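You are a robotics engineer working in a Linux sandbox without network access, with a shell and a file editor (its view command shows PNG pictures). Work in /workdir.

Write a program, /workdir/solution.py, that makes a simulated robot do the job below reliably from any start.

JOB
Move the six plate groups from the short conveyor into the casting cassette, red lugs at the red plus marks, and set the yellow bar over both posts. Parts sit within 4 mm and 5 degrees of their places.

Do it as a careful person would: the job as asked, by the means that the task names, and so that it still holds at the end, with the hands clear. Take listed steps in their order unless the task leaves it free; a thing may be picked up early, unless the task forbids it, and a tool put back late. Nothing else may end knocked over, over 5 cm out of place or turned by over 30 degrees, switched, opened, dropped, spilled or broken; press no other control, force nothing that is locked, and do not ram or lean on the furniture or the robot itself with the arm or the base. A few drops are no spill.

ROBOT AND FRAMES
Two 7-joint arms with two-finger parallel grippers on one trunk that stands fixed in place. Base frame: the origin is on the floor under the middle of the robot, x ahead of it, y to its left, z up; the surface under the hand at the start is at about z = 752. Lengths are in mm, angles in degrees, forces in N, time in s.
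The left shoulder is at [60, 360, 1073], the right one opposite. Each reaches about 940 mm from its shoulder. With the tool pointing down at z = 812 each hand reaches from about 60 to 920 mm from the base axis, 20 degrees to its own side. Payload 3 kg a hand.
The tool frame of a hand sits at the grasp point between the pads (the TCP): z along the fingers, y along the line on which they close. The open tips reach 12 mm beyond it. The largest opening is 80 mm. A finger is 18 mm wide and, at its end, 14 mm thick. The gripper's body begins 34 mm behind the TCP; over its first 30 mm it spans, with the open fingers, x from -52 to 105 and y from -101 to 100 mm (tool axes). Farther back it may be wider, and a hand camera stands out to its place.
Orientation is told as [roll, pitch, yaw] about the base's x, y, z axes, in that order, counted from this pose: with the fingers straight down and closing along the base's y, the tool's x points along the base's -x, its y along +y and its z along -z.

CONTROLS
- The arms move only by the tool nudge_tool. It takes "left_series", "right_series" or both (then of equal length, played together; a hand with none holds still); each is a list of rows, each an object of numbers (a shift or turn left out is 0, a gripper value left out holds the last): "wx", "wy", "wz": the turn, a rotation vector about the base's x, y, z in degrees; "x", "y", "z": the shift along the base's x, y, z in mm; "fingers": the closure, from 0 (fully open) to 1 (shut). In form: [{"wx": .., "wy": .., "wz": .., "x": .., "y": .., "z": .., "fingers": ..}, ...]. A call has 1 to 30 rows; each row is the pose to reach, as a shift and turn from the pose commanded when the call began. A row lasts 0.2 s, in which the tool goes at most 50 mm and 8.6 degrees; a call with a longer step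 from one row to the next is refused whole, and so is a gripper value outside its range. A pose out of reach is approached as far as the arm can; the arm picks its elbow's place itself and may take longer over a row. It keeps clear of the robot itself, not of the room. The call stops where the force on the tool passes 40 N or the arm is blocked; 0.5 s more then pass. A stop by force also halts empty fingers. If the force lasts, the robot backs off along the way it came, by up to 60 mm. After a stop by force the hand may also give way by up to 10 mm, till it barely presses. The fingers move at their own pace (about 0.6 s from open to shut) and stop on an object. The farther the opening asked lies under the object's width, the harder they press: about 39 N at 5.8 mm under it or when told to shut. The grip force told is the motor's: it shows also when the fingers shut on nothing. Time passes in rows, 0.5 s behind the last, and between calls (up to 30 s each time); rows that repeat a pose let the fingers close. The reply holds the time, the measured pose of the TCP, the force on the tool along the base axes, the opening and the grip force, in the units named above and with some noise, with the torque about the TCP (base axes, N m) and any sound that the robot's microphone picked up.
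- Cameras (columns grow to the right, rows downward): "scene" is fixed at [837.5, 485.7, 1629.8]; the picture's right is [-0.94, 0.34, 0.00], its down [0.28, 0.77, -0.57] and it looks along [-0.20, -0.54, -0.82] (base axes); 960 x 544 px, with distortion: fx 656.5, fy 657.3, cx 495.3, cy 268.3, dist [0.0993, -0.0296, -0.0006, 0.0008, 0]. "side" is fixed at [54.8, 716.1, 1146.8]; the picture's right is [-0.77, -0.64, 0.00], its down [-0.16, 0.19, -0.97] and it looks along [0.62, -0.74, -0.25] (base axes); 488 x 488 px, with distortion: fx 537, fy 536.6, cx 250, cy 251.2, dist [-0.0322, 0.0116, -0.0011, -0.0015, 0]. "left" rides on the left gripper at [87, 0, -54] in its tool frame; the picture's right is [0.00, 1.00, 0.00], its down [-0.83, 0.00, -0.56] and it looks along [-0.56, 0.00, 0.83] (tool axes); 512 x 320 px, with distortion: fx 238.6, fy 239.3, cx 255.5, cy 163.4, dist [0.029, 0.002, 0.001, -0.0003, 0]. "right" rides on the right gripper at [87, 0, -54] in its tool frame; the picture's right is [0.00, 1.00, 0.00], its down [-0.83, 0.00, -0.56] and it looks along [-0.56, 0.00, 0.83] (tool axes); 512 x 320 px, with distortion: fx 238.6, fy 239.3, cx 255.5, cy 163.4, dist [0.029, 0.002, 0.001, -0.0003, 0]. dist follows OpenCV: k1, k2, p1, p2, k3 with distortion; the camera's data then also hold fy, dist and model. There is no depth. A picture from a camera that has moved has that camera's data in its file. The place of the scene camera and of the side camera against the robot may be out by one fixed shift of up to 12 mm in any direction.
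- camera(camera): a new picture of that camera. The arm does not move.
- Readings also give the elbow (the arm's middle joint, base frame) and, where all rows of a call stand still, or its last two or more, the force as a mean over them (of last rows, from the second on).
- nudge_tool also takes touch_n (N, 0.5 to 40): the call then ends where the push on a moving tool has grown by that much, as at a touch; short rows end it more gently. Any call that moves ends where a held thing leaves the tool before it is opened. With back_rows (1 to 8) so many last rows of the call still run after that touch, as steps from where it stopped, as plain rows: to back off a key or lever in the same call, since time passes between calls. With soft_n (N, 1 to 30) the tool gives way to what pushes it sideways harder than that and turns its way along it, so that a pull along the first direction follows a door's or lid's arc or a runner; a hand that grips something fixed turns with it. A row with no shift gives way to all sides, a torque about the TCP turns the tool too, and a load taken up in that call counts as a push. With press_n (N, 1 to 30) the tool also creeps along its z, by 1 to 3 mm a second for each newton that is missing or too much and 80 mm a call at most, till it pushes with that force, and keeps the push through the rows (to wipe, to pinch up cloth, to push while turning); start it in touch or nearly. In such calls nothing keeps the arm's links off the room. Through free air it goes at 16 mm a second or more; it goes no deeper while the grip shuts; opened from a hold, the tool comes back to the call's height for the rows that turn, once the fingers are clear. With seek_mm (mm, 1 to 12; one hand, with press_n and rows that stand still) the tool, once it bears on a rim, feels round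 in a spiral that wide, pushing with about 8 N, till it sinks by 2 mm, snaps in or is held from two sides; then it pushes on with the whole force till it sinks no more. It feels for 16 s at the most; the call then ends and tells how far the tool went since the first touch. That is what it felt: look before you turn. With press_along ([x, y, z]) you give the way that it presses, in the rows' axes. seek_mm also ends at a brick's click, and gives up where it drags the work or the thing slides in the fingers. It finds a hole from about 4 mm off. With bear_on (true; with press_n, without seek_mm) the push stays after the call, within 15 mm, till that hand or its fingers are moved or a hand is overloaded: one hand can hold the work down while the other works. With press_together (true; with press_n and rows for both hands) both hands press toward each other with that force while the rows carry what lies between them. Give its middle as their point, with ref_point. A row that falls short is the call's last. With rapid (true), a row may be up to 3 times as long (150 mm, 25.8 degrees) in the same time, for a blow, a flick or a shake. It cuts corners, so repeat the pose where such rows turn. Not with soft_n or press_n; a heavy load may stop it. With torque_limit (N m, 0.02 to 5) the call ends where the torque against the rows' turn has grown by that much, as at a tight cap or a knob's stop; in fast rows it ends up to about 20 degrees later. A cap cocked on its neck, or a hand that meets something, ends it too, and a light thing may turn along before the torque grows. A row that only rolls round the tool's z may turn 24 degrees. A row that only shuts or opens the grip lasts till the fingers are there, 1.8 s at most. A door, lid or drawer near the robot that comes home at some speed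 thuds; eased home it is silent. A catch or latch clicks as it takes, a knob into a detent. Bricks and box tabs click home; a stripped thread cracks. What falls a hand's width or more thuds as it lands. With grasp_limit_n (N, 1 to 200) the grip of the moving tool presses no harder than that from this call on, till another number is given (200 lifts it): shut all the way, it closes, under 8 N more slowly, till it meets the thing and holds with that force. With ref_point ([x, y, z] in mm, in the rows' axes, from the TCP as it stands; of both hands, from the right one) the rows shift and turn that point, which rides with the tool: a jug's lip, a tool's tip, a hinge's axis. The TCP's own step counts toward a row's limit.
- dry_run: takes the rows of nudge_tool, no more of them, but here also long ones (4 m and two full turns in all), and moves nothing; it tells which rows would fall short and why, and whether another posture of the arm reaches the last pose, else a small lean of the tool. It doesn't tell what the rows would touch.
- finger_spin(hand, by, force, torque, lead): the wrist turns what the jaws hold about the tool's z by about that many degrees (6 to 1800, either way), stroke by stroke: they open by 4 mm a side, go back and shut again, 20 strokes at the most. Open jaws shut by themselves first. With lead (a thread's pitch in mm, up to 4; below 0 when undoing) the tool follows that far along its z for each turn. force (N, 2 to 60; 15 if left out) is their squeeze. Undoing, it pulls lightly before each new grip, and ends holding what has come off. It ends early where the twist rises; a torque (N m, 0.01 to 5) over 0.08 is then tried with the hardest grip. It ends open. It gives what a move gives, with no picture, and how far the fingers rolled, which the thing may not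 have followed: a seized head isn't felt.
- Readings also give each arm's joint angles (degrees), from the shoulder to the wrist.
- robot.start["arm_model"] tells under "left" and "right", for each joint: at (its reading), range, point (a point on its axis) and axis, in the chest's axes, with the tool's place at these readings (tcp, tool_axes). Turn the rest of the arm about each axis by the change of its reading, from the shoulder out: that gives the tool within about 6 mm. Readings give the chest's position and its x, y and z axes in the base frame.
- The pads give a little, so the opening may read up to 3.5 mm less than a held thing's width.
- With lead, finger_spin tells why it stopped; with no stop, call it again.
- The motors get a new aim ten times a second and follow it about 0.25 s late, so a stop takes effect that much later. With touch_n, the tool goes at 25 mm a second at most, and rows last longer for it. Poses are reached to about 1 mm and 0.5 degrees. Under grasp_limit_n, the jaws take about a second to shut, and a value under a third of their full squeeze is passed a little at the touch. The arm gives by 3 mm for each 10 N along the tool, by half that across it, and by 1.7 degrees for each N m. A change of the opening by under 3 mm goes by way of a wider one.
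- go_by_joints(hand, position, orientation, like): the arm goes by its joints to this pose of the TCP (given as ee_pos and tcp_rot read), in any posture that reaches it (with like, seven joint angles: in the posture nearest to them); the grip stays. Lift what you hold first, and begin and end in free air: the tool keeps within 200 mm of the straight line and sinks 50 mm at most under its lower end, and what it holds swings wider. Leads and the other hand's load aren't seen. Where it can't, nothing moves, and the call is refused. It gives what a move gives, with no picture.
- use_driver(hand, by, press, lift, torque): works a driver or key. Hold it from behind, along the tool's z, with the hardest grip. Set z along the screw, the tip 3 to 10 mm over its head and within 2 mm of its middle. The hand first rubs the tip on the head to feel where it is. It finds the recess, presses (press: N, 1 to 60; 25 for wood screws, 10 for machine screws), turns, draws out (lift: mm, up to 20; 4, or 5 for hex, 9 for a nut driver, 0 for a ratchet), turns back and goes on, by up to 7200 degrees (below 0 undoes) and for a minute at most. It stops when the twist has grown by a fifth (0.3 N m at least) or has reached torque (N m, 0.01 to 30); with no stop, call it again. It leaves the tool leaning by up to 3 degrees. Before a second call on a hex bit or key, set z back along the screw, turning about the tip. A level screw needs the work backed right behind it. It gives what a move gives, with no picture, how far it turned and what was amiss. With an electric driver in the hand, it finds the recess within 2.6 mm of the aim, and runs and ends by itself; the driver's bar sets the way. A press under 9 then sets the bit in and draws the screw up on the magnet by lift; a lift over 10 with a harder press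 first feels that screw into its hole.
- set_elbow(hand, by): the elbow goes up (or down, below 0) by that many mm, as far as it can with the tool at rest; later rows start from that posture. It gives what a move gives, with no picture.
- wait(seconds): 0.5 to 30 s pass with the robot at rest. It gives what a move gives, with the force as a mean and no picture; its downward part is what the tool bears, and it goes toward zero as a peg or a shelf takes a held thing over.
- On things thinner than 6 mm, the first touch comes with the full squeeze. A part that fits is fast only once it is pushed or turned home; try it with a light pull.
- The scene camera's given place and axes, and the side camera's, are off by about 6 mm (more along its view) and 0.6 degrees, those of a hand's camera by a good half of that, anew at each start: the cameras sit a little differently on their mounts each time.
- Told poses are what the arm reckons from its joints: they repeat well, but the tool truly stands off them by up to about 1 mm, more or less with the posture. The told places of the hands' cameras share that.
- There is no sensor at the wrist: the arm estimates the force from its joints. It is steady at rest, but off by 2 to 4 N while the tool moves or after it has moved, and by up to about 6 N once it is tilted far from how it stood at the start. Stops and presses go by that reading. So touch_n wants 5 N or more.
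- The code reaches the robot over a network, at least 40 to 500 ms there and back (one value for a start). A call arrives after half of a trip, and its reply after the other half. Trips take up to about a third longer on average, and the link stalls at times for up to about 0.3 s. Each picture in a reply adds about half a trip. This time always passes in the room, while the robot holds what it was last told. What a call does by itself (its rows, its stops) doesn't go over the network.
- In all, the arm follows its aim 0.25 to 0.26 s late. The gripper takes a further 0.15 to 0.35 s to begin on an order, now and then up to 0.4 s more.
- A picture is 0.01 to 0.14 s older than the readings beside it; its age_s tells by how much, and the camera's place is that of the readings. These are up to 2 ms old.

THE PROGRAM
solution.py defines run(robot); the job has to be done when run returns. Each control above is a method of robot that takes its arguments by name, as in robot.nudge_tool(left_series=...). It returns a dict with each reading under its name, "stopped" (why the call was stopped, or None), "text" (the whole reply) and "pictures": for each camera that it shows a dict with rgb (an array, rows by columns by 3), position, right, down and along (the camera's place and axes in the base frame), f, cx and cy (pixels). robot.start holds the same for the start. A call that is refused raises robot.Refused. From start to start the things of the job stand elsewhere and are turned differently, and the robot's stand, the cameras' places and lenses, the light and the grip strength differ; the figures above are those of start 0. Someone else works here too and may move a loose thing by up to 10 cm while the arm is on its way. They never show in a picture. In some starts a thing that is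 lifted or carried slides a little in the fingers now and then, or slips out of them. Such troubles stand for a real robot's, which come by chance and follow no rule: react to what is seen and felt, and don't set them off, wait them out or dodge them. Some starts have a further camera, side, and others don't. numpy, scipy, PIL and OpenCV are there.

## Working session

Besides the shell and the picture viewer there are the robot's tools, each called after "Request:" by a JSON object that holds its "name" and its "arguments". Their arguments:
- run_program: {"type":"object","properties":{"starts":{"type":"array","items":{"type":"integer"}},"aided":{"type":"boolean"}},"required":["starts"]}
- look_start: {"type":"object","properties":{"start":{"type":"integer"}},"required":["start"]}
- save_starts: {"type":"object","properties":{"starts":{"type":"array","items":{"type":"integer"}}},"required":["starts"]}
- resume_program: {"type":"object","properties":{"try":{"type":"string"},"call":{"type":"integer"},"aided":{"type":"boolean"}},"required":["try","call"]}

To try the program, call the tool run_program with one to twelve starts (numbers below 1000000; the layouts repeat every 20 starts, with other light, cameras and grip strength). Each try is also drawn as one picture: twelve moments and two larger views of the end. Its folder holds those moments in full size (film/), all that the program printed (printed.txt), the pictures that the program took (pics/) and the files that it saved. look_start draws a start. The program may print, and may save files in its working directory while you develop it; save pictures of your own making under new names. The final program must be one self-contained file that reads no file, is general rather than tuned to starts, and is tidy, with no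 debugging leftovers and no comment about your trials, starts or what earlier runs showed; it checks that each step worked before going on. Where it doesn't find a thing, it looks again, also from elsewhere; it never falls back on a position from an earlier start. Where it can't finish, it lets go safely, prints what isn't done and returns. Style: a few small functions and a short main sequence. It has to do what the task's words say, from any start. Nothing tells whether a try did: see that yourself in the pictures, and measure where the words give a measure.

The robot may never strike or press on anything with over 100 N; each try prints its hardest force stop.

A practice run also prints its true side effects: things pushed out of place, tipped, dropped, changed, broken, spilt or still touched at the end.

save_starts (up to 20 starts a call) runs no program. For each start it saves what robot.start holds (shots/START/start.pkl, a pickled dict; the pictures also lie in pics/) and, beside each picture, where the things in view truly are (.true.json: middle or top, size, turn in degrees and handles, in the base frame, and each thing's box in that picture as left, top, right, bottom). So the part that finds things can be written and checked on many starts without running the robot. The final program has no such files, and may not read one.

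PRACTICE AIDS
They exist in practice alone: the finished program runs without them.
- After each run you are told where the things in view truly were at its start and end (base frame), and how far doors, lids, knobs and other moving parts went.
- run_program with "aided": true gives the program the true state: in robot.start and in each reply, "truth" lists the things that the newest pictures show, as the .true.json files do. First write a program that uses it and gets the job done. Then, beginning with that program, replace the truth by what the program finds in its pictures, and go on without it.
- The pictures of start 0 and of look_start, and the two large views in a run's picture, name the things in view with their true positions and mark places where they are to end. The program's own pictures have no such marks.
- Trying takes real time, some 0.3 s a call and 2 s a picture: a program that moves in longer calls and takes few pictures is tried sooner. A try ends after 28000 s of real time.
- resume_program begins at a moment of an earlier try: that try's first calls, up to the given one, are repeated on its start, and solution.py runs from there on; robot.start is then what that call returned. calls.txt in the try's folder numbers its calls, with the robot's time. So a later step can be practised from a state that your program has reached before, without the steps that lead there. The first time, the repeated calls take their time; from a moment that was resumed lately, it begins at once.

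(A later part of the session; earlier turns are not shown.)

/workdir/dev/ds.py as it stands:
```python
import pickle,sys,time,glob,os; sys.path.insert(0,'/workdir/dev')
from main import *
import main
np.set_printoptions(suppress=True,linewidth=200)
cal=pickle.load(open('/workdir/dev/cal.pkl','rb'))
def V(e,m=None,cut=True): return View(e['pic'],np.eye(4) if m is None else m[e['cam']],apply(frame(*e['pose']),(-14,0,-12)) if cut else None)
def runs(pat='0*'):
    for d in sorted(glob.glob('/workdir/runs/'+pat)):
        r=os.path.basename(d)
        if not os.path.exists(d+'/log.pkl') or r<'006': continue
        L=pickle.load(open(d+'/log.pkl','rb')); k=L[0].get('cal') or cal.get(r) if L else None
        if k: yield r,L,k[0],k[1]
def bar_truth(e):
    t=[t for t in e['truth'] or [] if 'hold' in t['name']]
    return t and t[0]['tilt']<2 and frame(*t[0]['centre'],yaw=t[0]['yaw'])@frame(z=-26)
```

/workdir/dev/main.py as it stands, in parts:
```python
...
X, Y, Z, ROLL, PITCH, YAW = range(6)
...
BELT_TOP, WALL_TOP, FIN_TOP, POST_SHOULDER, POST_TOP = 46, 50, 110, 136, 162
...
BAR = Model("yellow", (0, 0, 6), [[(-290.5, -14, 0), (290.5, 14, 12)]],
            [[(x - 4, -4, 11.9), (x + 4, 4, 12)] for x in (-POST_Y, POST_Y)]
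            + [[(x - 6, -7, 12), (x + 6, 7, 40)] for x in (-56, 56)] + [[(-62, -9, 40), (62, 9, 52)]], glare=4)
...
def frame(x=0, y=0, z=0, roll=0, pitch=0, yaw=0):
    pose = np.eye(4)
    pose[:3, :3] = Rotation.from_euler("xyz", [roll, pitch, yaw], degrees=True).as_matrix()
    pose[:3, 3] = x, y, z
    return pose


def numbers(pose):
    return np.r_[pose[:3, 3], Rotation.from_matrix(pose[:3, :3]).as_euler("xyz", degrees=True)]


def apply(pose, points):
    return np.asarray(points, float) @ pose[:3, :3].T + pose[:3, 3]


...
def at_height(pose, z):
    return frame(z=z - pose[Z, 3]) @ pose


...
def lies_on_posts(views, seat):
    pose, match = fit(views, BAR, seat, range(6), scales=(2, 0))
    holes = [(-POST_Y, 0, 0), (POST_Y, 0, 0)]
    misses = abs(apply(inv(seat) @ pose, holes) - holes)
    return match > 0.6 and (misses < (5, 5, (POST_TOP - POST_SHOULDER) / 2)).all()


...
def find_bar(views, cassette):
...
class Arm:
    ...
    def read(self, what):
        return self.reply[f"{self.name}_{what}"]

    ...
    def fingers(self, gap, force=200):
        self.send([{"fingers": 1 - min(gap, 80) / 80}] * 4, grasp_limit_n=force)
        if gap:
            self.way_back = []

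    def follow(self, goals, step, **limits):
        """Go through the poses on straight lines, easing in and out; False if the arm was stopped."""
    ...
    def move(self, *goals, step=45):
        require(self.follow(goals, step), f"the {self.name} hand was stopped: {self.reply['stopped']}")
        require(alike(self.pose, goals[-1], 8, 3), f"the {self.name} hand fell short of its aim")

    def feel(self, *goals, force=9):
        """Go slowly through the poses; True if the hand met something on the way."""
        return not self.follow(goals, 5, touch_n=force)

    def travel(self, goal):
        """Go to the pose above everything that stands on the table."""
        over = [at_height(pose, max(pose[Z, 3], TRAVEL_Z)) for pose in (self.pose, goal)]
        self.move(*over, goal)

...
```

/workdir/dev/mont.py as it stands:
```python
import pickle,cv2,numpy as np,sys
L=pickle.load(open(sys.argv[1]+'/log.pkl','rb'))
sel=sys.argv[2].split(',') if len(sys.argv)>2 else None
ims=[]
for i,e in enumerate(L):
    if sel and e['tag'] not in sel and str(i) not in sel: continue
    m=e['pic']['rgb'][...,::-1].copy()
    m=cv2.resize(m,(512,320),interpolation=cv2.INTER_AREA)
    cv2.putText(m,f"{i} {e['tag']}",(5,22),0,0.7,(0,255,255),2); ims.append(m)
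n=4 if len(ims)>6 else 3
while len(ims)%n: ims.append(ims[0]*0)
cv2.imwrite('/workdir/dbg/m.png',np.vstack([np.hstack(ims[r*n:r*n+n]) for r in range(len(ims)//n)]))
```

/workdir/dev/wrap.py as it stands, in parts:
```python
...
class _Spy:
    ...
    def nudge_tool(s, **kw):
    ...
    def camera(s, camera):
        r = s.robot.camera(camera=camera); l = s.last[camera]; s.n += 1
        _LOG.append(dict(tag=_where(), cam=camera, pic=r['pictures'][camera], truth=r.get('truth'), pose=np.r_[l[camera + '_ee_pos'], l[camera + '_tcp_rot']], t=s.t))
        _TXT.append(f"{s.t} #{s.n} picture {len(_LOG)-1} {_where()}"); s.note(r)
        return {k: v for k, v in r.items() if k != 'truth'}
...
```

```bash
cd /workdir && cat > dev/exp_tip.py <<'E'

def _bar(robot):
    return [(t["centre"], t["yaw"], t["tilt"]) for t in robot.camera(camera="right")["truth"] + robot.camera(camera="scene")["truth"] if "hold" in t["name"]][:1]
def run(robot):
    arm = Arm(robot, "right")
    x, y, z = arm.read("ee_pos")
    arm.move(at_height(arm.pose, 1000)); arm.fingers(0)
    arm.travel(frame(x - 25, y, 800))
    arm.move(frame(x - 25, y, 796), frame(x + 15, y, 790), frame(x + 25, y, 780), step=5)
    arm.move(at_height(arm.pose, 900))
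    (x, y, z), _, tilt = _bar(robot)[0]
    print(x, y, z, tilt)
    top = x - 26 + 12 + 14 * np.sin(np.radians(tilt - 90))
    def hand(dx, dz): return frame(top + dx, y - 88, 740 + dz, pitch=-20) @ frame(9, 0, 12)
    arm.move(hand(9, 150))
    arm.move(hand(9, 50), step=20)
    print(arm.feel(hand(9, 21)), arm.read("ee_pos"), _bar(robot))
    for dx, dz in (-8, 23), (-16, 23), (-28, 20):
        print(dx, arm.feel(hand(dx, dz)), arm.read("ee_pos"), arm.read("contact_force"), _bar(robot))
    arm.move(hand(-30, 150))
    print(_bar(robot))
E
cat dev/main.py dev/exp_tip.py > solution.py
```

```text
(no output)
```

Request:
{"name": "resume_program", "arguments": {"try": "026_start1099", "call": 154, "aided": true}}

```text
start 1099: the program ran to its end; ended at 474 s after 24 calls; force stops 0; side effects: none; picture: runs/036_start1099/film.png
truly, at the start (base frame, mm): red-tipped plate group middle [665.0, 200.0, 873.0], turned 0.0 degrees; red-tipped plate group middle [665.0, 100.0, 873.0], turned 0.0 degrees; red-tipped plate group middle [665.0, 0.0, 873.0], turned 0.0 degrees; red-tipped plate group middle [665.0, -100.0, 873.0], turned 0.0 degrees; red-tipped plate group middle [665.0, -200.0, 873.0], turned 0.0 degrees; red-tipped plate group middle [665.0, -300.0, 873.0], turned 0.0 degrees; hold-down bar middle [338.0, -23.0, 766.0], turned -91.0 degrees; cell link middle [475.0, 445.0, 751.0], turned 0.0 degrees; cell link middle [475.0, 495.0, 751.0], turned 0.0 degrees; leaflet middle [870.0, -47.0, 1073.0], turned -90.0 degrees; motorcycle battery cover middle [595.0, 545.0, 753.0], turned -90.0 degrees; cell link middle [475.0, 545.0, 751.0], turned 0.0 degrees
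truly, at the end (base frame, mm): red-tipped plate group middle [475.0, 149.0, 827.0], turned 0.0 degrees; red-tipped plate group middle [475.0, 69.0, 827.0], turned 180.0 degrees; red-tipped plate group middle [475.0, -10.0, 827.0], turned 0.0 degrees; red-tipped plate group middle [474.0, -90.0, 827.0], turned 180.0 degrees; red-tipped plate group middle [475.0, -170.0, 827.0], turned 0.0 degrees; red-tipped plate group middle [475.0, -251.0, 827.0], turned 180.0 degrees; hold-down bar middle [349.0, -19.0, 766.0], turned -90.0 degrees; push-in vent plug middle [380.0, 583.0, 758.0], turned -90.0 degrees; cell link middle [475.0, 495.0, 751.0], turned 0.0 degrees; cell link middle [475.0, 545.0, 751.0], turned 0.0 degrees; cell link middle [475.0, 445.0, 751.0], turned 0.0 degrees; cell link middle [475.0, 595.0, 751.0], turned 0.0 degrees
349.0 -19.0 766.0 0
False [333.6, -107.0, 775.9] [([349.0, -19.0, 766.0], -90.0, 0)]
-8 False [317.6, -106.5, 777.1] [-0.4, -0.3, -0.5] [([349.0, -19.0, 766.0], -90.0, 0)]
-16 False [308.6, -107.3, 777.2] [0.8, -0.4, 0.0] [([349.0, -19.0, 766.0], -90.0, 0)]
-28 False [297.9, -107.8, 774.5] [-0.2, 1.5, -0.3] [([349.0, -19.0, 766.0], -90.0, 0)]
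[([349.0, -19.0, 766.0], -90.0, 0)]
```

```bash
cd /workdir && python - <<'E'
s=open('dev/exp_tip.py').read()
s=s.replace("""    arm.travel(frame(x - 25, y, 800))
    arm.move(frame(x - 25, y, 796), frame(x + 15, y, 790), frame(x + 25, y, 780), step=5)
""","""    arm.travel(frame(x - 25, y, 800))
    arm.move(frame(x - 25, y, 791), frame(x - 18, y, 791), frame(x, y, 799), frame(x + 25, y, 799), step=5)
    print(_bar(robot))
    arm.move(frame(x + 35, y, 797), step=5)
    print(_bar(robot))
""")
open('dev/exp_tip.py','w').write(s)
E
cat dev/main.py dev/exp_tip.py > solution.py
```

```text
(no output)
```

Request:
{"name": "resume_program", "arguments": {"try": "026_start1099", "call": 154, "aided": true}}

```text
start 1099: the program ran to its end; ended at 477 s after 29 calls; force stops 0; side effects: none; picture: runs/037_start1099/film.png
truly, at the start (base frame, mm): red-tipped plate group middle [665.0, 200.0, 873.0], turned 0.0 degrees; red-tipped plate group middle [665.0, 100.0, 873.0], turned 0.0 degrees; red-tipped plate group middle [665.0, 0.0, 873.0], turned 0.0 degrees; red-tipped plate group middle [665.0, -100.0, 873.0], turned 0.0 degrees; red-tipped plate group middle [665.0, -200.0, 873.0], turned 0.0 degrees; red-tipped plate group middle [665.0, -300.0, 873.0], turned 0.0 degrees; hold-down bar middle [338.0, -23.0, 766.0], turned -91.0 degrees; cell link middle [475.0, 445.0, 751.0], turned 0.0 degrees; cell link middle [475.0, 495.0, 751.0], turned 0.0 degrees; leaflet middle [870.0, -47.0, 1073.0], turned -90.0 degrees; motorcycle battery cover middle [595.0, 545.0, 753.0], turned -90.0 degrees; cell link middle [475.0, 545.0, 751.0], turned 0.0 degrees
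truly, at the end (base frame, mm): red-tipped plate group middle [475.0, 149.0, 827.0], turned 0.0 degrees; red-tipped plate group middle [475.0, 69.0, 827.0], turned 180.0 degrees; red-tipped plate group middle [475.0, -10.0, 827.0], turned 0.0 degrees; red-tipped plate group middle [474.0, -90.0, 827.0], turned 180.0 degrees; red-tipped plate group middle [475.0, -170.0, 827.0], turned 0.0 degrees; red-tipped plate group middle [475.0, -251.0, 827.0], turned 180.0 degrees; hold-down bar middle [358.0, -22.0, 766.0], turned -92.0 degrees; push-in vent plug middle [380.0, 583.0, 758.0], turned -90.0 degrees; cell link middle [475.0, 495.0, 751.0], turned 0.0 degrees; cell link middle [475.0, 545.0, 751.0], turned 0.0 degrees; cell link middle [475.0, 445.0, 751.0], turned 0.0 degrees; cell link middle [475.0, 595.0, 751.0], turned 0.0 degrees
[([349.0, -22.0, 766.0], -91.0, 0)]
[([358.0, -22.0, 766.0], -92.0, 0)]
358.0 -22.0 766.0 0
False [343.5, -109.7, 776.1] [([358.0, -22.0, 766.0], -92.0, 0)]
-8 False [326.8, -110.2, 776.7] [-1.5, 1.3, -1.5] [([358.0, -22.0, 766.0], -92.0, 0)]
-16 False [318.3, -110.4, 777.6] [0.8, 1.4, -0.6] [([358.0, -22.0, 766.0], -92.0, 0)]
-28 False [306.6, -109.8, 775.1] [-0.3, 0.9, -0.7] [([358.0, -22.0, 766.0], -92.0, 0)]
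[([358.0, -22.0, 766.0], -92.0, 0)]
```

```bash
cd /workdir && cat > dev/exp_two.py <<'E'

def _bar(robot):
    return [(t["centre"], t["yaw"], t["tilt"]) for t in robot.camera(camera="scene")["truth"] if "hold" in t["name"]][:1]
def run(robot):
    arm, helper = Arm(robot, "right"), Arm(robot, "left")
    cx, cy = 474.19, -49.95
    arm.feel(frame(305.4, -21.4, 814, yaw=89.5), frame(305.4, -21.4, 784, yaw=89.5), force=12)
    arm.fingers(0)
    p = arm.pose
    helper.fingers(50)
    g = p @ frame(240, 0, -44 + 24 + 8, yaw=180)
    helper.travel(frame(z=40) @ g); helper.move(g, step=10)
    arm.move(frame(z=24) @ p, step=20)
    helper.fingers(0)
    def show(r): print((r["stopped"] or "")[:90], *[r[h + k] for h in ("right", "left") for k in ("_ee_pos", "_contact_force", "_finger_gap", "_finger_force")], r.get("heard"))
    show(helper.reply)
    def send(rows, **limits):
        arm.reply = helper.reply = robot.nudge_tool(left_series=rows, right_series=rows, **limits)
        return not arm.reply["stopped"]
    arm.send = send
    route = [at_height(p, 886), frame(cx - 95, p[1, 3], 972, yaw=89.5), frame(cx, cy, 972, yaw=89.5)]
    arm.follow(route, 20); show(arm.reply)
    print(_bar(robot))
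    arm.send([{"z": 0}] * 5); show(arm.reply)
    print(_bar(robot))
    robot.camera(camera="left"); robot.camera(camera="right")
E
cat dev/main.py dev/exp_two.py > solution.py
```

```text
(no output)
```

Request:
{"name": "resume_program", "arguments": {"try": "026_start1099", "call": 154, "aided": true}}

```text
start 1099: the program ran to its end; ended at 469 s after 13 calls; force stops 0; side effects: cas bar is still touched; picture: runs/038_start1099/film.png
truly, at the start (base frame, mm): red-tipped plate group middle [665.0, 200.0, 873.0], turned 0.0 degrees; red-tipped plate group middle [665.0, 100.0, 873.0], turned 0.0 degrees; red-tipped plate group middle [665.0, 0.0, 873.0], turned 0.0 degrees; red-tipped plate group middle [665.0, -100.0, 873.0], turned 0.0 degrees; red-tipped plate group middle [665.0, -200.0, 873.0], turned 0.0 degrees; red-tipped plate group middle [665.0, -300.0, 873.0], turned 0.0 degrees; hold-down bar middle [338.0, -23.0, 766.0], turned -91.0 degrees; cell link middle [475.0, 445.0, 751.0], turned 0.0 degrees; cell link middle [475.0, 495.0, 751.0], turned 0.0 degrees; leaflet middle [870.0, -47.0, 1073.0], turned -90.0 degrees; motorcycle battery cover middle [595.0, 545.0, 753.0], turned -90.0 degrees; cell link middle [475.0, 545.0, 751.0], turned 0.0 degrees
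truly, at the end (base frame, mm): red-tipped plate group middle [475.0, 149.0, 827.0], turned 0.0 degrees; red-tipped plate group middle [475.0, 69.0, 827.0], turned 180.0 degrees; red-tipped plate group middle [475.0, -10.0, 827.0], turned 0.0 degrees; red-tipped plate group middle [474.0, -90.0, 827.0], turned 180.0 degrees; red-tipped plate group middle [475.0, -170.0, 827.0], turned 0.0 degrees; red-tipped plate group middle [475.0, -251.0, 827.0], turned 180.0 degrees; hold-down bar middle [474.0, -51.0, 954.0], turned -90.0 degrees; cell link middle [475.0, 445.0, 751.0], turned 0.0 degrees; cell link middle [475.0, 495.0, 751.0], turned 0.0 degrees; leaflet middle [870.0, -47.0, 1073.0], turned -90.0 degrees; cell link middle [475.0, 545.0, 751.0], turned 0.0 degrees; motorcycle battery cover middle [595.0, 545.0, 753.0], turned -90.0 degrees; push-in vent plug middle [380.0, 583.0, 758.0], turned -90.0 degrees; cell link middle [475.0, 595.0, 751.0], turned 0.0 degrees
 [305.0, -21.0, 807.3] [-1.1, 0.2, -4.5] 17.8 42.0 [306.8, 219.4, 771.5] [1.2, 0.7, 1.7] 28.0 42.2 None
 [473.7, -50.6, 972.2] [-2.8, -1.3, -4.2] 17.8 42.0 [476.0, 189.9, 936.1] [2.9, 0.6, -0.4] 28.0 42.1 None
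[([474.0, -50.0, 955.0], -90.0, 0)]
 [473.6, -50.7, 972.0] [-2.4, -1.8, -2.9] 17.8 41.9 [475.9, 189.9, 936.0] [2.4, 1.0, -0.4] 28.0 42.0 None
[([474.0, -51.0, 954.0], -90.0, 0)]
```

Request:
{"name": "resume_program", "arguments": {"try": "026_start1099", "call": 152, "aided": true}}

```text
start 1099: the program ran to its end; ended at 465 s after 14 calls; force stops 0; side effects: cas bar is still touched; picture: runs/039_start1099/film.png
truly, at the start (base frame, mm): red-tipped plate group middle [665.0, 200.0, 873.0], turned 0.0 degrees; red-tipped plate group middle [665.0, 100.0, 873.0], turned 0.0 degrees; red-tipped plate group middle [665.0, 0.0, 873.0], turned 0.0 degrees; red-tipped plate group middle [665.0, -100.0, 873.0], turned 0.0 degrees; red-tipped plate group middle [665.0, -200.0, 873.0], turned 0.0 degrees; red-tipped plate group middle [665.0, -300.0, 873.0], turned 0.0 degrees; hold-down bar middle [338.0, -23.0, 766.0], turned -91.0 degrees; cell link middle [475.0, 445.0, 751.0], turned 0.0 degrees; cell link middle [475.0, 495.0, 751.0], turned 0.0 degrees; leaflet middle [870.0, -47.0, 1073.0], turned -90.0 degrees; motorcycle battery cover middle [595.0, 545.0, 753.0], turned -90.0 degrees; cell link middle [475.0, 545.0, 751.0], turned 0.0 degrees
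truly, at the end (base frame, mm): red-tipped plate group middle [475.0, 149.0, 827.0], turned 0.0 degrees; red-tipped plate group middle [475.0, 69.0, 827.0], turned 180.0 degrees; red-tipped plate group middle [475.0, -10.0, 827.0], turned 0.0 degrees; red-tipped plate group middle [474.0, -90.0, 827.0], turned 180.0 degrees; red-tipped plate group middle [475.0, -170.0, 827.0], turned 0.0 degrees; red-tipped plate group middle [475.0, -251.0, 827.0], turned 180.0 degrees; hold-down bar middle [313.0, -20.0, 826.0], turned -91.0 degrees; cell link middle [475.0, 445.0, 751.0], turned 0.0 degrees; cell link middle [475.0, 495.0, 751.0], turned 0.0 degrees; cell link middle [475.0, 545.0, 751.0], turned 0.0 degrees; push-in vent plug middle [380.0, 583.0, 758.0], turned -90.0 degrees; cell link middle [475.0, 595.0, 751.0], turned 0.0 degrees; motorcycle battery cover middle [595.0, 545.0, 753.0], turned -90.0 degrees
 [305.5, -22.0, 807.6] [0.2, 1.1, -4.5] 17.8 42.0 [308.1, 218.2, 772.4] [2.6, -1.3, 1.1] 28.0 42.2 None
stopped in row 9 (right hand): the held thing left the tool; the commanded pose is now the [313.7, -21.0, 894.4] [-1.1, -0.4, -1.3] 0.0 32.4 [314.9, 218.6, 860.1] [0.3, 0.6, -2.0] 28.0 41.8 None
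[([313.0, -20.0, 826.0], -91.0, 12)]
 [313.4, -21.0, 894.1] [-0.5, -0.1, -1.4] 0.0 32.8 [314.6, 218.4, 860.0] [0.0, 0.4, -2.7] 28.0 42.1 None
[([313.0, -20.0, 826.0], -91.0, 12)]
```

```bash
cd /workdir && for d in runs/01[1-9]* runs/026*; do [ -f $d/trace.txt ] || continue; echo -n "$(basename $d): "; grep -E "fit set_bar/thread_bar" $d/trace.txt | sed 's/.*yellow \([0-9.]*\) .*moved \[\([^,]*\), \([^,]*\), \([^,]*\),.*/\1(\2 \3 \4)/' | tr '\n' ' '; echo; done; grep -h "group_in_hand/fit" runs/01[1-9]*/trace.txt runs/026*/trace.txt | sed 's/.*red \([0-9.]*\) .*moved \[\(.*\)\]/\1 \2/' | tr -d ',' | awk '($2*$2+$4*$4>9)||($6*$6>9)' | head -40
```

```text
011_start11: 
011_start12: 0.93(-0.6 0.9 0.6) 
011_start2: 0.95(0.5 0.6 -1.7) 
011_start4: 0.94(0.9 0.3 0.4) 
011_start5: 
011_start9: 0.94(0.9 0.4 -1.1) 
012_start11: 0.95(0.2 0.4 0.7) 
012_start13: 0.95(0.4 -0.1 0.2) 
012_start14: 0.94(0.7 0.4 -0.2) 
012_start15: 0.95(-0.2 1.0 2.1) 0.96(0.0 1.0 3.7) 0.96(-0.8 1.0 7.0) 0.95(-0.5 1.1 5.2) 0.95(-0.5 0.9 5.5) 0.95(0.5 1.0 -1.3) 0.95(-0.7 1.3 5.6) 0.95(-0.6 0.9 6.4) 
012_start16: 0.94(-0.3 0.0 1.0) 
012_start17: 0.95(0.8 -0.0 0.3) 
012_start18: 0.94(0.9 -0.2 -2.5) 
012_start5: 0.92(1.2 0.0 -1.7) 0.93(0.8 0.4 -5.4) 
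013_start19: 0.94(-0.4 1.0 1.1) 
013_start21: 0.89(0.4 0.2 2.3) 
013_start23: 0.91(0.6 0.5 1.0) 
013_start26: 0.95(-0.1 0.1 1.0) 
013_start27: 0.95(0.0 0.5 2.2) 
013_start28: 0.94(-0.1 0.6 0.8) 
014_start0: 
014_start1: 
014_start3: 0.94(0.1 0.8 1.9) 
015_start0: 0.94(0.2 0.6 0.5) 
015_start1: 
015_start12: 
016_start1: 
017_start1: 0.93(0.7 0.1 2.4) 
018_start10: 0.94(-0.2 0.5 2.8) 0.94(-0.2 0.4 1.7) 
018_start12: 
018_start2: 0.95(-0.5 0.7 0.6) 0.95(-0.5 0.3 0.6) 
018_start3: 0.93(0.5 1.3 2.3) 0.93(0.1 1.2 2.1) 
019_start10: 0.94(0.8 0.3 2.1) 0.95(0.3 0.3 2.4) 
019_start12: 0.93(0.8 0.5 -0.3) 
019_start4: 0.94(0.2 0.3 1.6) 0.94(-0.8 0.5 -0.1) 
026_start1047: 0.95(-0.5 -0.1 0.7) 
026_start1052: 0.94(0.8 1.5 0.1) 
026_start1092: 0.95(-0.7 -0.4 0.8) 
026_start1096: 0.97(0.1 0.5 0.2) 
026_start1099: 
026_start49: 0.58(7.3 2.0 -7.6) 0.68(2.7 1.3 -2.9) 0.58(5.9 1.5 -5.5) 
0.84 3.4 -0.7 1.9 -0.0 -1.8 0.1
0.96 -29.6 0.8 -4.8 -0.0 11.0 -0.2
0.90 -27.4 0.1 -5.5 -0.0 10.1 -0.4
0.89 -25.2 0.7 -6.2 -0.0 9.1 -0.4
0.91 -24.3 0.6 -6.2 -0.0 8.7 -0.2
0.88 -25.6 0.5 -5.9 -0.0 9.3 -0.3
0.89 -23.8 0.9 -6.8 -0.0 8.5 -0.3
0.96 -28.7 0.9 -5.9 0.0 10.6 -0.0
0.89 -27.5 0.6 -6.6 -0.0 9.7 -0.3
0.89 -26.0 0.3 -7.0 -0.0 9.1 -0.3
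0.90 -25.8 0.6 -6.9 -0.0 9.0 -0.3
0.84 -25.4 0.8 -12.4 -0.0 8.2 -0.2
0.84 -22.9 0.7 -12.7 -0.0 7.3 0.1
0.96 -24.8 0.6 -4.6 -0.0 9.1 -0.2
0.90 -23.0 0.7 -5.1 0.0 8.3 -0.2
0.89 -21.1 1.0 -5.5 0.0 7.5 -0.1
0.90 -19.9 0.4 -5.7 -0.1 7.0 -0.5
0.87 -21.0 0.4 -5.9 -0.0 7.4 -0.3
0.87 -18.1 0.3 -6.1 -0.0 6.0 -0.1
0.85 3.1 0.5 1.4 -0.0 -1.1 -0.6
0.75 2.7 0.6 1.5 -0.0 -1.4 -0.3
0.92 2.7 0.5 2.8 -0.0 -1.7 -0.1
0.96 3.1 0.4 0.5 -0.0 -1.3 -0.1
0.92 4.1 0.6 2.0 0.0 -1.2 0.5
0.97 4.1 0.6 -8.0 0.0 -0.3 1.4
0.93 3.7 0.0 0.1 -0.1 -1.5 -0.4
0.87 2.9 -0.3 2.5 -0.0 -1.3 -0.4
0.96 2.1 -0.6 -7.6 0.0 0.1 0.3
0.88 3.9 -0.2 1.2 -0.0 -1.4 -0.4
0.75 2.7 0.9 1.9 -0.0 -1.3 0.1
0.87 3.0 0.7 0.6 -0.0 -1.2 0.1
0.92 2.3 0.5 2.1 -0.0 -1.0 -0.4
0.95 2.8 -0.4 2.1 0.0 -1.4 0.0
0.92 2.7 0.5 2.0 -0.0 -1.0 -0.4
0.97 3.2 0.3 1.2 -0.0 -1.0 -0.1
0.92 4.3 0.6 1.6 -0.0 -1.7 -0.2
0.96 3.8 0.5 0.6 -0.0 -1.1 -0.0
0.85 2.6 0.2 1.8 -0.0 -1.0 0.3
0.90 -4.2 0.4 0.1 -0.0 1.4 -0.2
0.91 -4.7 -0.1 -1.7 -0.0 1.9 -0.3
```

```bash
cd /workdir && cat > dev/t40.py <<'E'
from ds import *
import main
mode=sys.argv[1]
def V2(e,m):
    v=V(e,m); rgb=e['pic']['rgb'][:len(v.chroma['red'])].astype(np.float32); r,g,b=np.moveaxis(rgb,2,0)
    v.chroma['yellow']=(g-b) if mode=='plain' else (g-b)*g/255
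    return v
_f=main.fit; rec=[]
def spy(v,mod,p,free,**k):
    r=_f(v,mod,p,free,**k); rec.append(r); return r
main.fit=spy
for r,L,c,m in list(runs('026*'))+list(runs('013*')):
    seat=c@frame(z=POST_SHOULDER,yaw=90)
    for i,e in enumerate(L):
        tags=[x['tag'] for x in L[i:i+4]]
        if e['tag'].endswith('thread_bar') or e['tag'].endswith('confirm_bar'):
            T=bar_truth(e)
            if np.ndim(T)!=2: continue
            th=e['tag'].endswith('thread_bar')
            p,s=_f([V2(e,m)],BAR._replace(glare=0) if th else BAR,T@frame(3-3*th,-2+2*th,0,yaw=1-th),(X,Y,Z) if th else (X,Y,YAW),**(dict(scales=(5,2,0)) if th else {}))
            print('thread' if th else 'confirm',r[2:],i,f'{s:.2f}',numbers(inv(T)@p)[[0,1,2,5]].round(1))
        if e['tag'] in('set_bar','make_room') and tags==[e['tag']]*4 and (L[i-1]['tag']!=e['tag']):
            es=L[i:i+4]; T=[b for x in es if np.ndim(b:=bar_truth(x))==2]
            if not T: continue
            T=T[0]; seated=T[2,3]>850
            views=[V2(x,m) for x in es]; rec.clear()
            if seated:
                ok=lies_on_posts(views,seat); p,s=rec[0]; H=[(-270,0,0),(270,0,0)]
                print('seat',r[2:],i,ok,f'{s:.2f}',abs(apply(inv(seat)@p,H)-H).max(0).round(1))
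            else:
                try: b=find_bar(views,c)
                except Trouble as t: print('table',r,i,t); continue
                e=numbers(inv(T)@b); e[5]=(e[5]+90)%180-90
                print('table',r[2:],i,[round(x[1],2).item() for x in rec],e[[0,1,2,5]].round(1))
E
cd dev; (python t40.py plain > /tmp/a.txt 2>&1 &  python t40.py w > /tmp/b.txt 2>&1; wait); paste /tmp/a.txt /tmp/b.txt | column -t -s$'\t' | cut -c1-200; cd ..; grep -h "sits_in/fit" runs/026_start49/trace.txt runs/026_start1099/trace.txt | awk '{print $2, $4}' | sed 's/load_groups\///; s/move_group\///' | tr '\n' ';'
```

```text
sits_in/fit 0.47;sits_in/fit 0.35;sits_in/fit 0.45;sits_in/fit 0.22;sits_in/fit 0.48;sits_in/fit 0.20;seat_group/sits_in/fit 0.88;seat_group/sits_in/fit 0.79;seat_group/sits_in/fit 0.97;seat_group/sits_in/fit 0.98;seat_group/sits_in/fit 0.95;seat_group/sits_in/fit 0.93;sits_in/fit 0.64;sits_in/fit 0.94;sits_in/fit 0.97;sits_in/fit 0.98;sits_in/fit 0.96;sits_in/fit 0.91;sits_in/fit 0.52;sits_in/fit 0.36;sits_in/fit 0.44;sits_in/fit 0.19;sits_in/fit 0.44;sits_in/fit 0.21;seat_group/sits_in/fit 0.91;seat_group/sits_in/fit 0.78;seat_group/sits_in/fit 0.98;seat_group/sits_in/fit 0.98;seat_group/sits_in/fit 0.98;seat_group/sits_in/fit 0.90;sits_in/fit 0.66;sits_in/fit 0.94;sits_in/fit 0.97;sits_in/fit 0.98;sits_in/fit 0.96;sits_in/fit 0.91;bash: column: command not found
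```

```bash
cd /workdir; paste /tmp/a.txt /tmp/b.txt | cut -c1-200; python dev/mont.py runs/026_start49 34,35,36,37; python - <<'E'
import pickle,cv2,numpy as np
L=pickle.load(open('/workdir/runs/026_start49/log.pkl','rb'))
print([(i,e['tag'],e['cam']) for i,e in enumerate(L[:40]) if 'load_groups'==e['tag']])
es=[e for e in L[:40] if e['tag']=='load_groups'][-4:]
ims=[cv2.resize(e['pic']['rgb'][...,::-1],None,fx=1.8,fy=1.8,interpolation=cv2.INTER_CUBIC) for e in es]
cv2.imwrite('/workdir/dbg/m.png',np.vstack([np.hstack(ims[:2]),np.hstack(ims[2:])]))
E
```

```text
table 6_start1047 10 [0.97, 0.97, 0.97, 0.97] [ 1. -0.  0.  0.]	table 6_start1047 10 [0.98, 0.98, 0.98, 0.98] [1.  0.3 0.  0. ]
confirm 6_start1047 14 0.93 [-0.3  0.3  0.  -0. ]	confirm 6_start1047 14 0.95 [-0.1  0.4  0.   0. ]
confirm 6_start1047 15 0.95 [ 0.1 -0.1  0.  -0.1]	confirm 6_start1047 15 0.96 [ 0.4  0.   0.  -0.1]
confirm 6_start1047 38 0.94 [-0.3  0.1  0.  -0.1]	confirm 6_start1047 38 0.96 [ 0.   0.1  0.  -0.1]
thread 6_start1047 39 0.93 [0.1 0.3 0.8 0. ]	thread 6_start1047 39 0.94 [0.9 0.4 0.2 0. ]
seat 6_start1047 40 True 0.95 [0.8 0.2 4.2]	seat 6_start1047 40 True 0.97 [0.7 0.4 2.4]
table 6_start1052 10 [0.91, 0.91, 0.86, 0.9] [-2.1 -1.3  0.  -0.4]	table 6_start1052 10 [0.95, 0.95, 0.9, 0.95] [-1.9 -1.1  0.  -0.3]
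confirm 6_start1052 14 0.93 [-1.9 -0.8  0.  -0.5]	confirm 6_start1052 14 0.95 [-1.4 -0.8  0.  -0.5]
confirm 6_start1052 15 0.90 [-2.1 -0.4  0.  -0.3]	confirm 6_start1052 15 0.92 [-1.9 -0.3  0.  -0.3]
confirm 6_start1052 38 0.94 [-2.1 -0.5  0.  -0.3]	confirm 6_start1052 38 0.95 [-1.7 -0.4  0.  -0.3]
thread 6_start1052 39 0.88 [-2.8 -1.9  1.5  0. ]	thread 6_start1052 39 0.94 [-1.4 -1.9  0.7  0. ]
seat 6_start1052 40 True 0.84 [0.5 0.5 5.3]	seat 6_start1052 40 True 0.89 [0.3 0.3 2. ]
table 6_start1092 10 [0.95, 0.95, 0.89, 0.95] [ 1.  -0.8  0.  -0.1]	table 6_start1092 10 [0.96, 0.96, 0.9, 0.96] [ 1.1 -0.7  0.  -0.1]
confirm 6_start1092 14 0.95 [ 0.1  0.5  0.  -0.2]	confirm 6_start1092 14 0.97 [ 0.3  0.5  0.  -0.2]
confirm 6_start1092 15 0.96 [-1.   0.6  0.   0.2]	confirm 6_start1092 15 0.97 [-0.8  0.7  0.   0.2]
confirm 6_start1092 38 0.95 [-1.2  0.6  0.   0.2]	confirm 6_start1092 38 0.97 [-0.8  0.6  0.   0.2]
thread 6_start1092 39 0.95 [-0.2  1.6  0.8  0. ]	thread 6_start1092 39 0.95 [0.3 1.6 0.6 0. ]
seat 6_start1092 40 True 0.90 [0.9 2.4 7.7]	seat 6_start1092 40 True 0.94 [0.9 2.2 4.2]
table 6_start1096 10 [0.9, 0.9, 0.88, 0.89] [ 0.1 -1.1  0.  -0.5]	table 6_start1096 10 [0.91, 0.91, 0.9, 0.91] [ 0.  -1.1  0.  -0.5]
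confirm 6_start1096 14 0.94 [ 1.5  0.2  0.  -0.5]	confirm 6_start1096 14 0.96 [ 1.1  0.2  0.  -0.5]
confirm 6_start1096 15 0.94 [ 1.7 -0.1  0.  -0.2]	confirm 6_start1096 15 0.96 [ 1.3 -0.1  0.  -0.2]
confirm 6_start1096 38 0.96 [ 1.4  0.1  0.  -0.2]	confirm 6_start1096 38 0.97 [ 1.   0.1  0.  -0.2]
thread 6_start1096 39 0.95 [1.6 0.1 0.4 0. ]	thread 6_start1096 39 0.97 [ 0.8  0.1 -0.2  0. ]
seat 6_start1096 40 True 0.90 [0.8 1.  2.7]	seat 6_start1096 40 True 0.92 [0.6 0.9 2.2]
table 6_start1099 10 [0.91, 0.91, 0.78, 0.91] [-1.  -0.8  0.   0. ]	table 6_start1099 10 [0.93, 0.93, 0.8, 0.93] [-1.  -0.7  0.   0.1]
confirm 6_start1099 14 0.92 [ 0.4 -1.   0.  -0.1]	confirm 6_start1099 14 0.93 [ 0.6 -1.1  0.  -0.1]
confirm 6_start1099 15 0.91 [-0.2 -1.3  0.  -0.5]	confirm 6_start1099 15 0.93 [-0.  -1.3  0.  -0.5]
confirm 6_start1099 40 0.91 [-0.  -1.   0.  -0.6]	confirm 6_start1099 40 0.92 [ 0.2 -1.   0.  -0.6]
table 6_start49 10 [0.78, 0.78, 0.66, 0.78] [-1.   0.9  0.  -0.2]	table 6_start49 10 [0.82, 0.82, 0.68, 0.81] [-1.2  1.   0.  -0.2]
confirm 6_start49 14 0.87 [-2.4  0.3  0.  -0.2]	confirm 6_start49 14 0.88 [-2.   0.2  0.  -0.2]
confirm 6_start49 15 0.82 [-1.5  0.2  0.  -0.5]	confirm 6_start49 15 0.83 [-1.3  0.1  0.  -0.5]
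confirm 6_start49 38 0.90 [-1.6  0.2  0.  -0.4]	confirm 6_start49 38 0.91 [-1.3  0.2  0.  -0.5]
thread 6_start49 39 0.57 [-12.6  -2.   -9.2   0. ]	thread 6_start49 39 0.60 [-5.8 -1.2 -4.5  0. ]
table 6_start49 40 [0.88, 0.87, 0.7, 0.87] [-1.5  1.2  0.  -0.4]	table 6_start49 40 [0.9, 0.87, 0.7, 0.89] [-1.5  1.3  0.  -0.4]
confirm 6_start49 44 0.91 [-1.9  0.6  0.  -0.5]	confirm 6_start49 44 0.91 [-1.7  0.6  0.  -0.5]
thread 6_start49 45 0.62 [-7.5 -0.6 -4.4  0. ]	thread 6_start49 45 0.68 [-3.5 -0.3 -3.2  0. ]
thread 6_start49 46 0.56 [-12.7  -2.1  -6.3   0. ]	thread 6_start49 46 0.57 [-8.7 -2.1 -7.2  0. ]
table 6_start49 47 [0.8, 0.8, 0.65, 0.79] [-0.2  0.4  0.  -0.5]	table 6_start49 47 [0.83, 0.83, 0.67, 0.83] [-0.4  0.5  0.  -0.4]
confirm 6_start49 51 0.90 [-1.2 -0.4  0.  -0.5]	confirm 6_start49 51 0.91 [-0.8 -0.4  0.  -0.5]
table 3_start19 10 [0.9, 0.9, 0.75, 0.9] [-0.1  0.   0.   0.1]	table 3_start19 10 [0.92, 0.92, 0.77, 0.92] [-0.1  0.1  0.   0.1]
confirm 3_start19 14 0.95 [ 0.2 -0.2  0.  -0. ]	confirm 3_start19 14 0.96 [ 0.5 -0.2  0.   0. ]
confirm 3_start19 15 0.96 [ 0.5 -0.9  0.  -0.3]	confirm 3_start19 15 0.97 [ 0.7 -0.9  0.  -0.3]
confirm 3_start19 38 0.94 [ 0.5 -1.   0.  -0.3]	confirm 3_start19 38 0.95 [ 0.7 -0.9  0.  -0.3]
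thread 3_start19 39 0.94 [ 0.4 -1.   1.8  0. ]	thread 3_start19 39 0.96 [ 0.9 -1.   1.6  0. ]
seat 3_start19 40 True 0.91 [0.4 0.9 3.8]	seat 3_start19 40 True 0.93 [0.4 0.7 2.1]
table 3_start21 10 [0.92, 0.92, 0.86, 0.91] [ 0.  -0.9  0.   0.2]	table 3_start21 10 [0.94, 0.94, 0.86, 0.93] [ 0.1 -0.9  0.   0.3]
confirm 3_start21 14 0.93 [-1.  -0.3  0.   0.1]	confirm 3_start21 14 0.93 [-0.6 -0.2  0.   0.1]
confirm 3_start21 15 0.94 [-0.9  0.4  0.   0.1]	confirm 3_start21 15 0.94 [-0.6  0.6  0.   0.2]
confirm 3_start21 38 0.94 [-1.1 -0.2  0.   0.1]	confirm 3_start21 38 0.94 [-0.7 -0.1  0.   0.1]
thread 3_start21 39 0.89 [-1.6 -0.8  1.1  0. ]	thread 3_start21 39 0.93 [-1.2 -0.7  0.6  0. ]
seat 3_start21 40 True 0.82 [1.2 1.7 9.7]	seat 3_start21 40 True 0.85 [0.8 1.  5.3]
table 3_start23 10 [0.96, 0.96, 0.92, 0.95] [-0.5  1.8  0.  -0.1]	table 3_start23 10 [0.97, 0.97, 0.94, 0.97] [-0.5  2.   0.  -0.1]
confirm 3_start23 14 0.95 [-0.9  0.7  0.  -0.2]	confirm 3_start23 14 0.96 [-0.6  0.8  0.  -0.2]
confirm 3_start23 15 0.95 [-0.6  0.3  0.  -0.2]	confirm 3_start23 15 0.96 [-0.3  0.3  0.  -0.2]
confirm 3_start23 41 0.95 [-0.3  0.1  0.  -0.2]	confirm 3_start23 41 0.97 [ 0.   0.2  0.  -0.2]
thread 3_start23 42 0.91 [-0.9 -0.7  0.8  0. ]	thread 3_start23 42 0.94 [-0.5 -0.7  0.3  0. ]
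seat 3_start23 43 True 0.91 [0.1 0.6 6.5]	seat 3_start23 43 True 0.92 [0.3 1.  3.2]
table 3_start26 10 [0.93, 0.94, 0.93, 0.93] [-1.5 -1.2  0.  -0.1]	table 3_start26 10 [0.94, 0.94, 0.93, 0.94] [-1.5 -1.2  0.  -0.1]
confirm 3_start26 14 0.94 [-0.6 -0.4  0.  -0.2]	confirm 3_start26 14 0.95 [-0.9 -0.4  0.  -0.2]
confirm 3_start26 15 0.94 [ 0.2 -0.4  0.  -0.5]	confirm 3_start26 15 0.95 [-0.1 -0.3  0.  -0.5]
confirm 3_start26 38 0.95 [ 0.1 -0.2  0.  -0.5]	confirm 3_start26 38 0.97 [-0.1 -0.1  0.  -0.5]
thread 3_start26 39 0.95 [-0.   0.9  1.3  0. ]	thread 3_start26 39 0.97 [-0.4  0.9  0.8  0. ]
seat 3_start26 40 True 0.90 [0.6 1.4 5.3]	seat 3_start26 40 True 0.92 [1.  1.3 2.5]
table 3_start27 10 [0.97, 0.97, 0.93, 0.97] [ 0.5 -1.   0.  -0. ]	table 3_start27 10 [0.98, 0.98, 0.96, 0.97] [ 0.6 -0.8  0.  -0. ]
confirm 3_start27 14 0.93 [ 0.2 -0.6  0.  -0.1]	confirm 3_start27 14 0.94 [ 0.3 -0.5  0.  -0.1]
confirm 3_start27 15 0.94 [-0.7 -0.4  0.  -0. ]	confirm 3_start27 15 0.95 [-0.5 -0.3  0.  -0. ]
confirm 3_start27 38 0.94 [-0.4 -0.4  0.  -0. ]	confirm 3_start27 38 0.95 [-0.3 -0.3  0.  -0. ]
thread 3_start27 39 0.95 [-0.2 -0.6  2.1  0. ]	thread 3_start27 39 0.94 [ 0.5 -0.5  1.2  0. ]
seat 3_start27 40 True 0.93 [0.6 0.6 2.2]	seat 3_start27 40 True 0.95 [0.4 0.8 1.5]
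table 3_start28 10 [0.95, 0.95, 0.95, 0.95] [ 0.1 -0.8  0.   0.6]	table 3_start28 10 [0.95, 0.95, 0.95, 0.95] [ 0.2 -0.8  0.   0.6]
confirm 3_start28 14 0.95 [-0.9 -0.3  0.   0.5]	confirm 3_start28 14 0.97 [-0.6 -0.2  0.   0.5]
confirm 3_start28 15 0.96 [-0.2  0.5  0.   0.1]	confirm 3_start28 15 0.97 [0.1 0.5 0.  0.1]
confirm 3_start28 38 0.95 [-0.5 -0.   0.   0.1]	confirm 3_start28 38 0.97 [-0.3  0.   0.   0.1]
thread 3_start28 39 0.94 [-1.   0.   0.7  0. ]	thread 3_start28 39 0.96 [-0.5  0.1  0.3  0. ]
seat 3_start28 40 True 0.94 [0.5 0.7 6.5]	seat 3_start28 40 True 0.96 [0.5 0.5 4. ]
[(34, 'load_groups', 'right'), (35, 'load_groups', 'right'), (36, 'load_groups', 'left'), (37, 'load_groups', 'left')]
```

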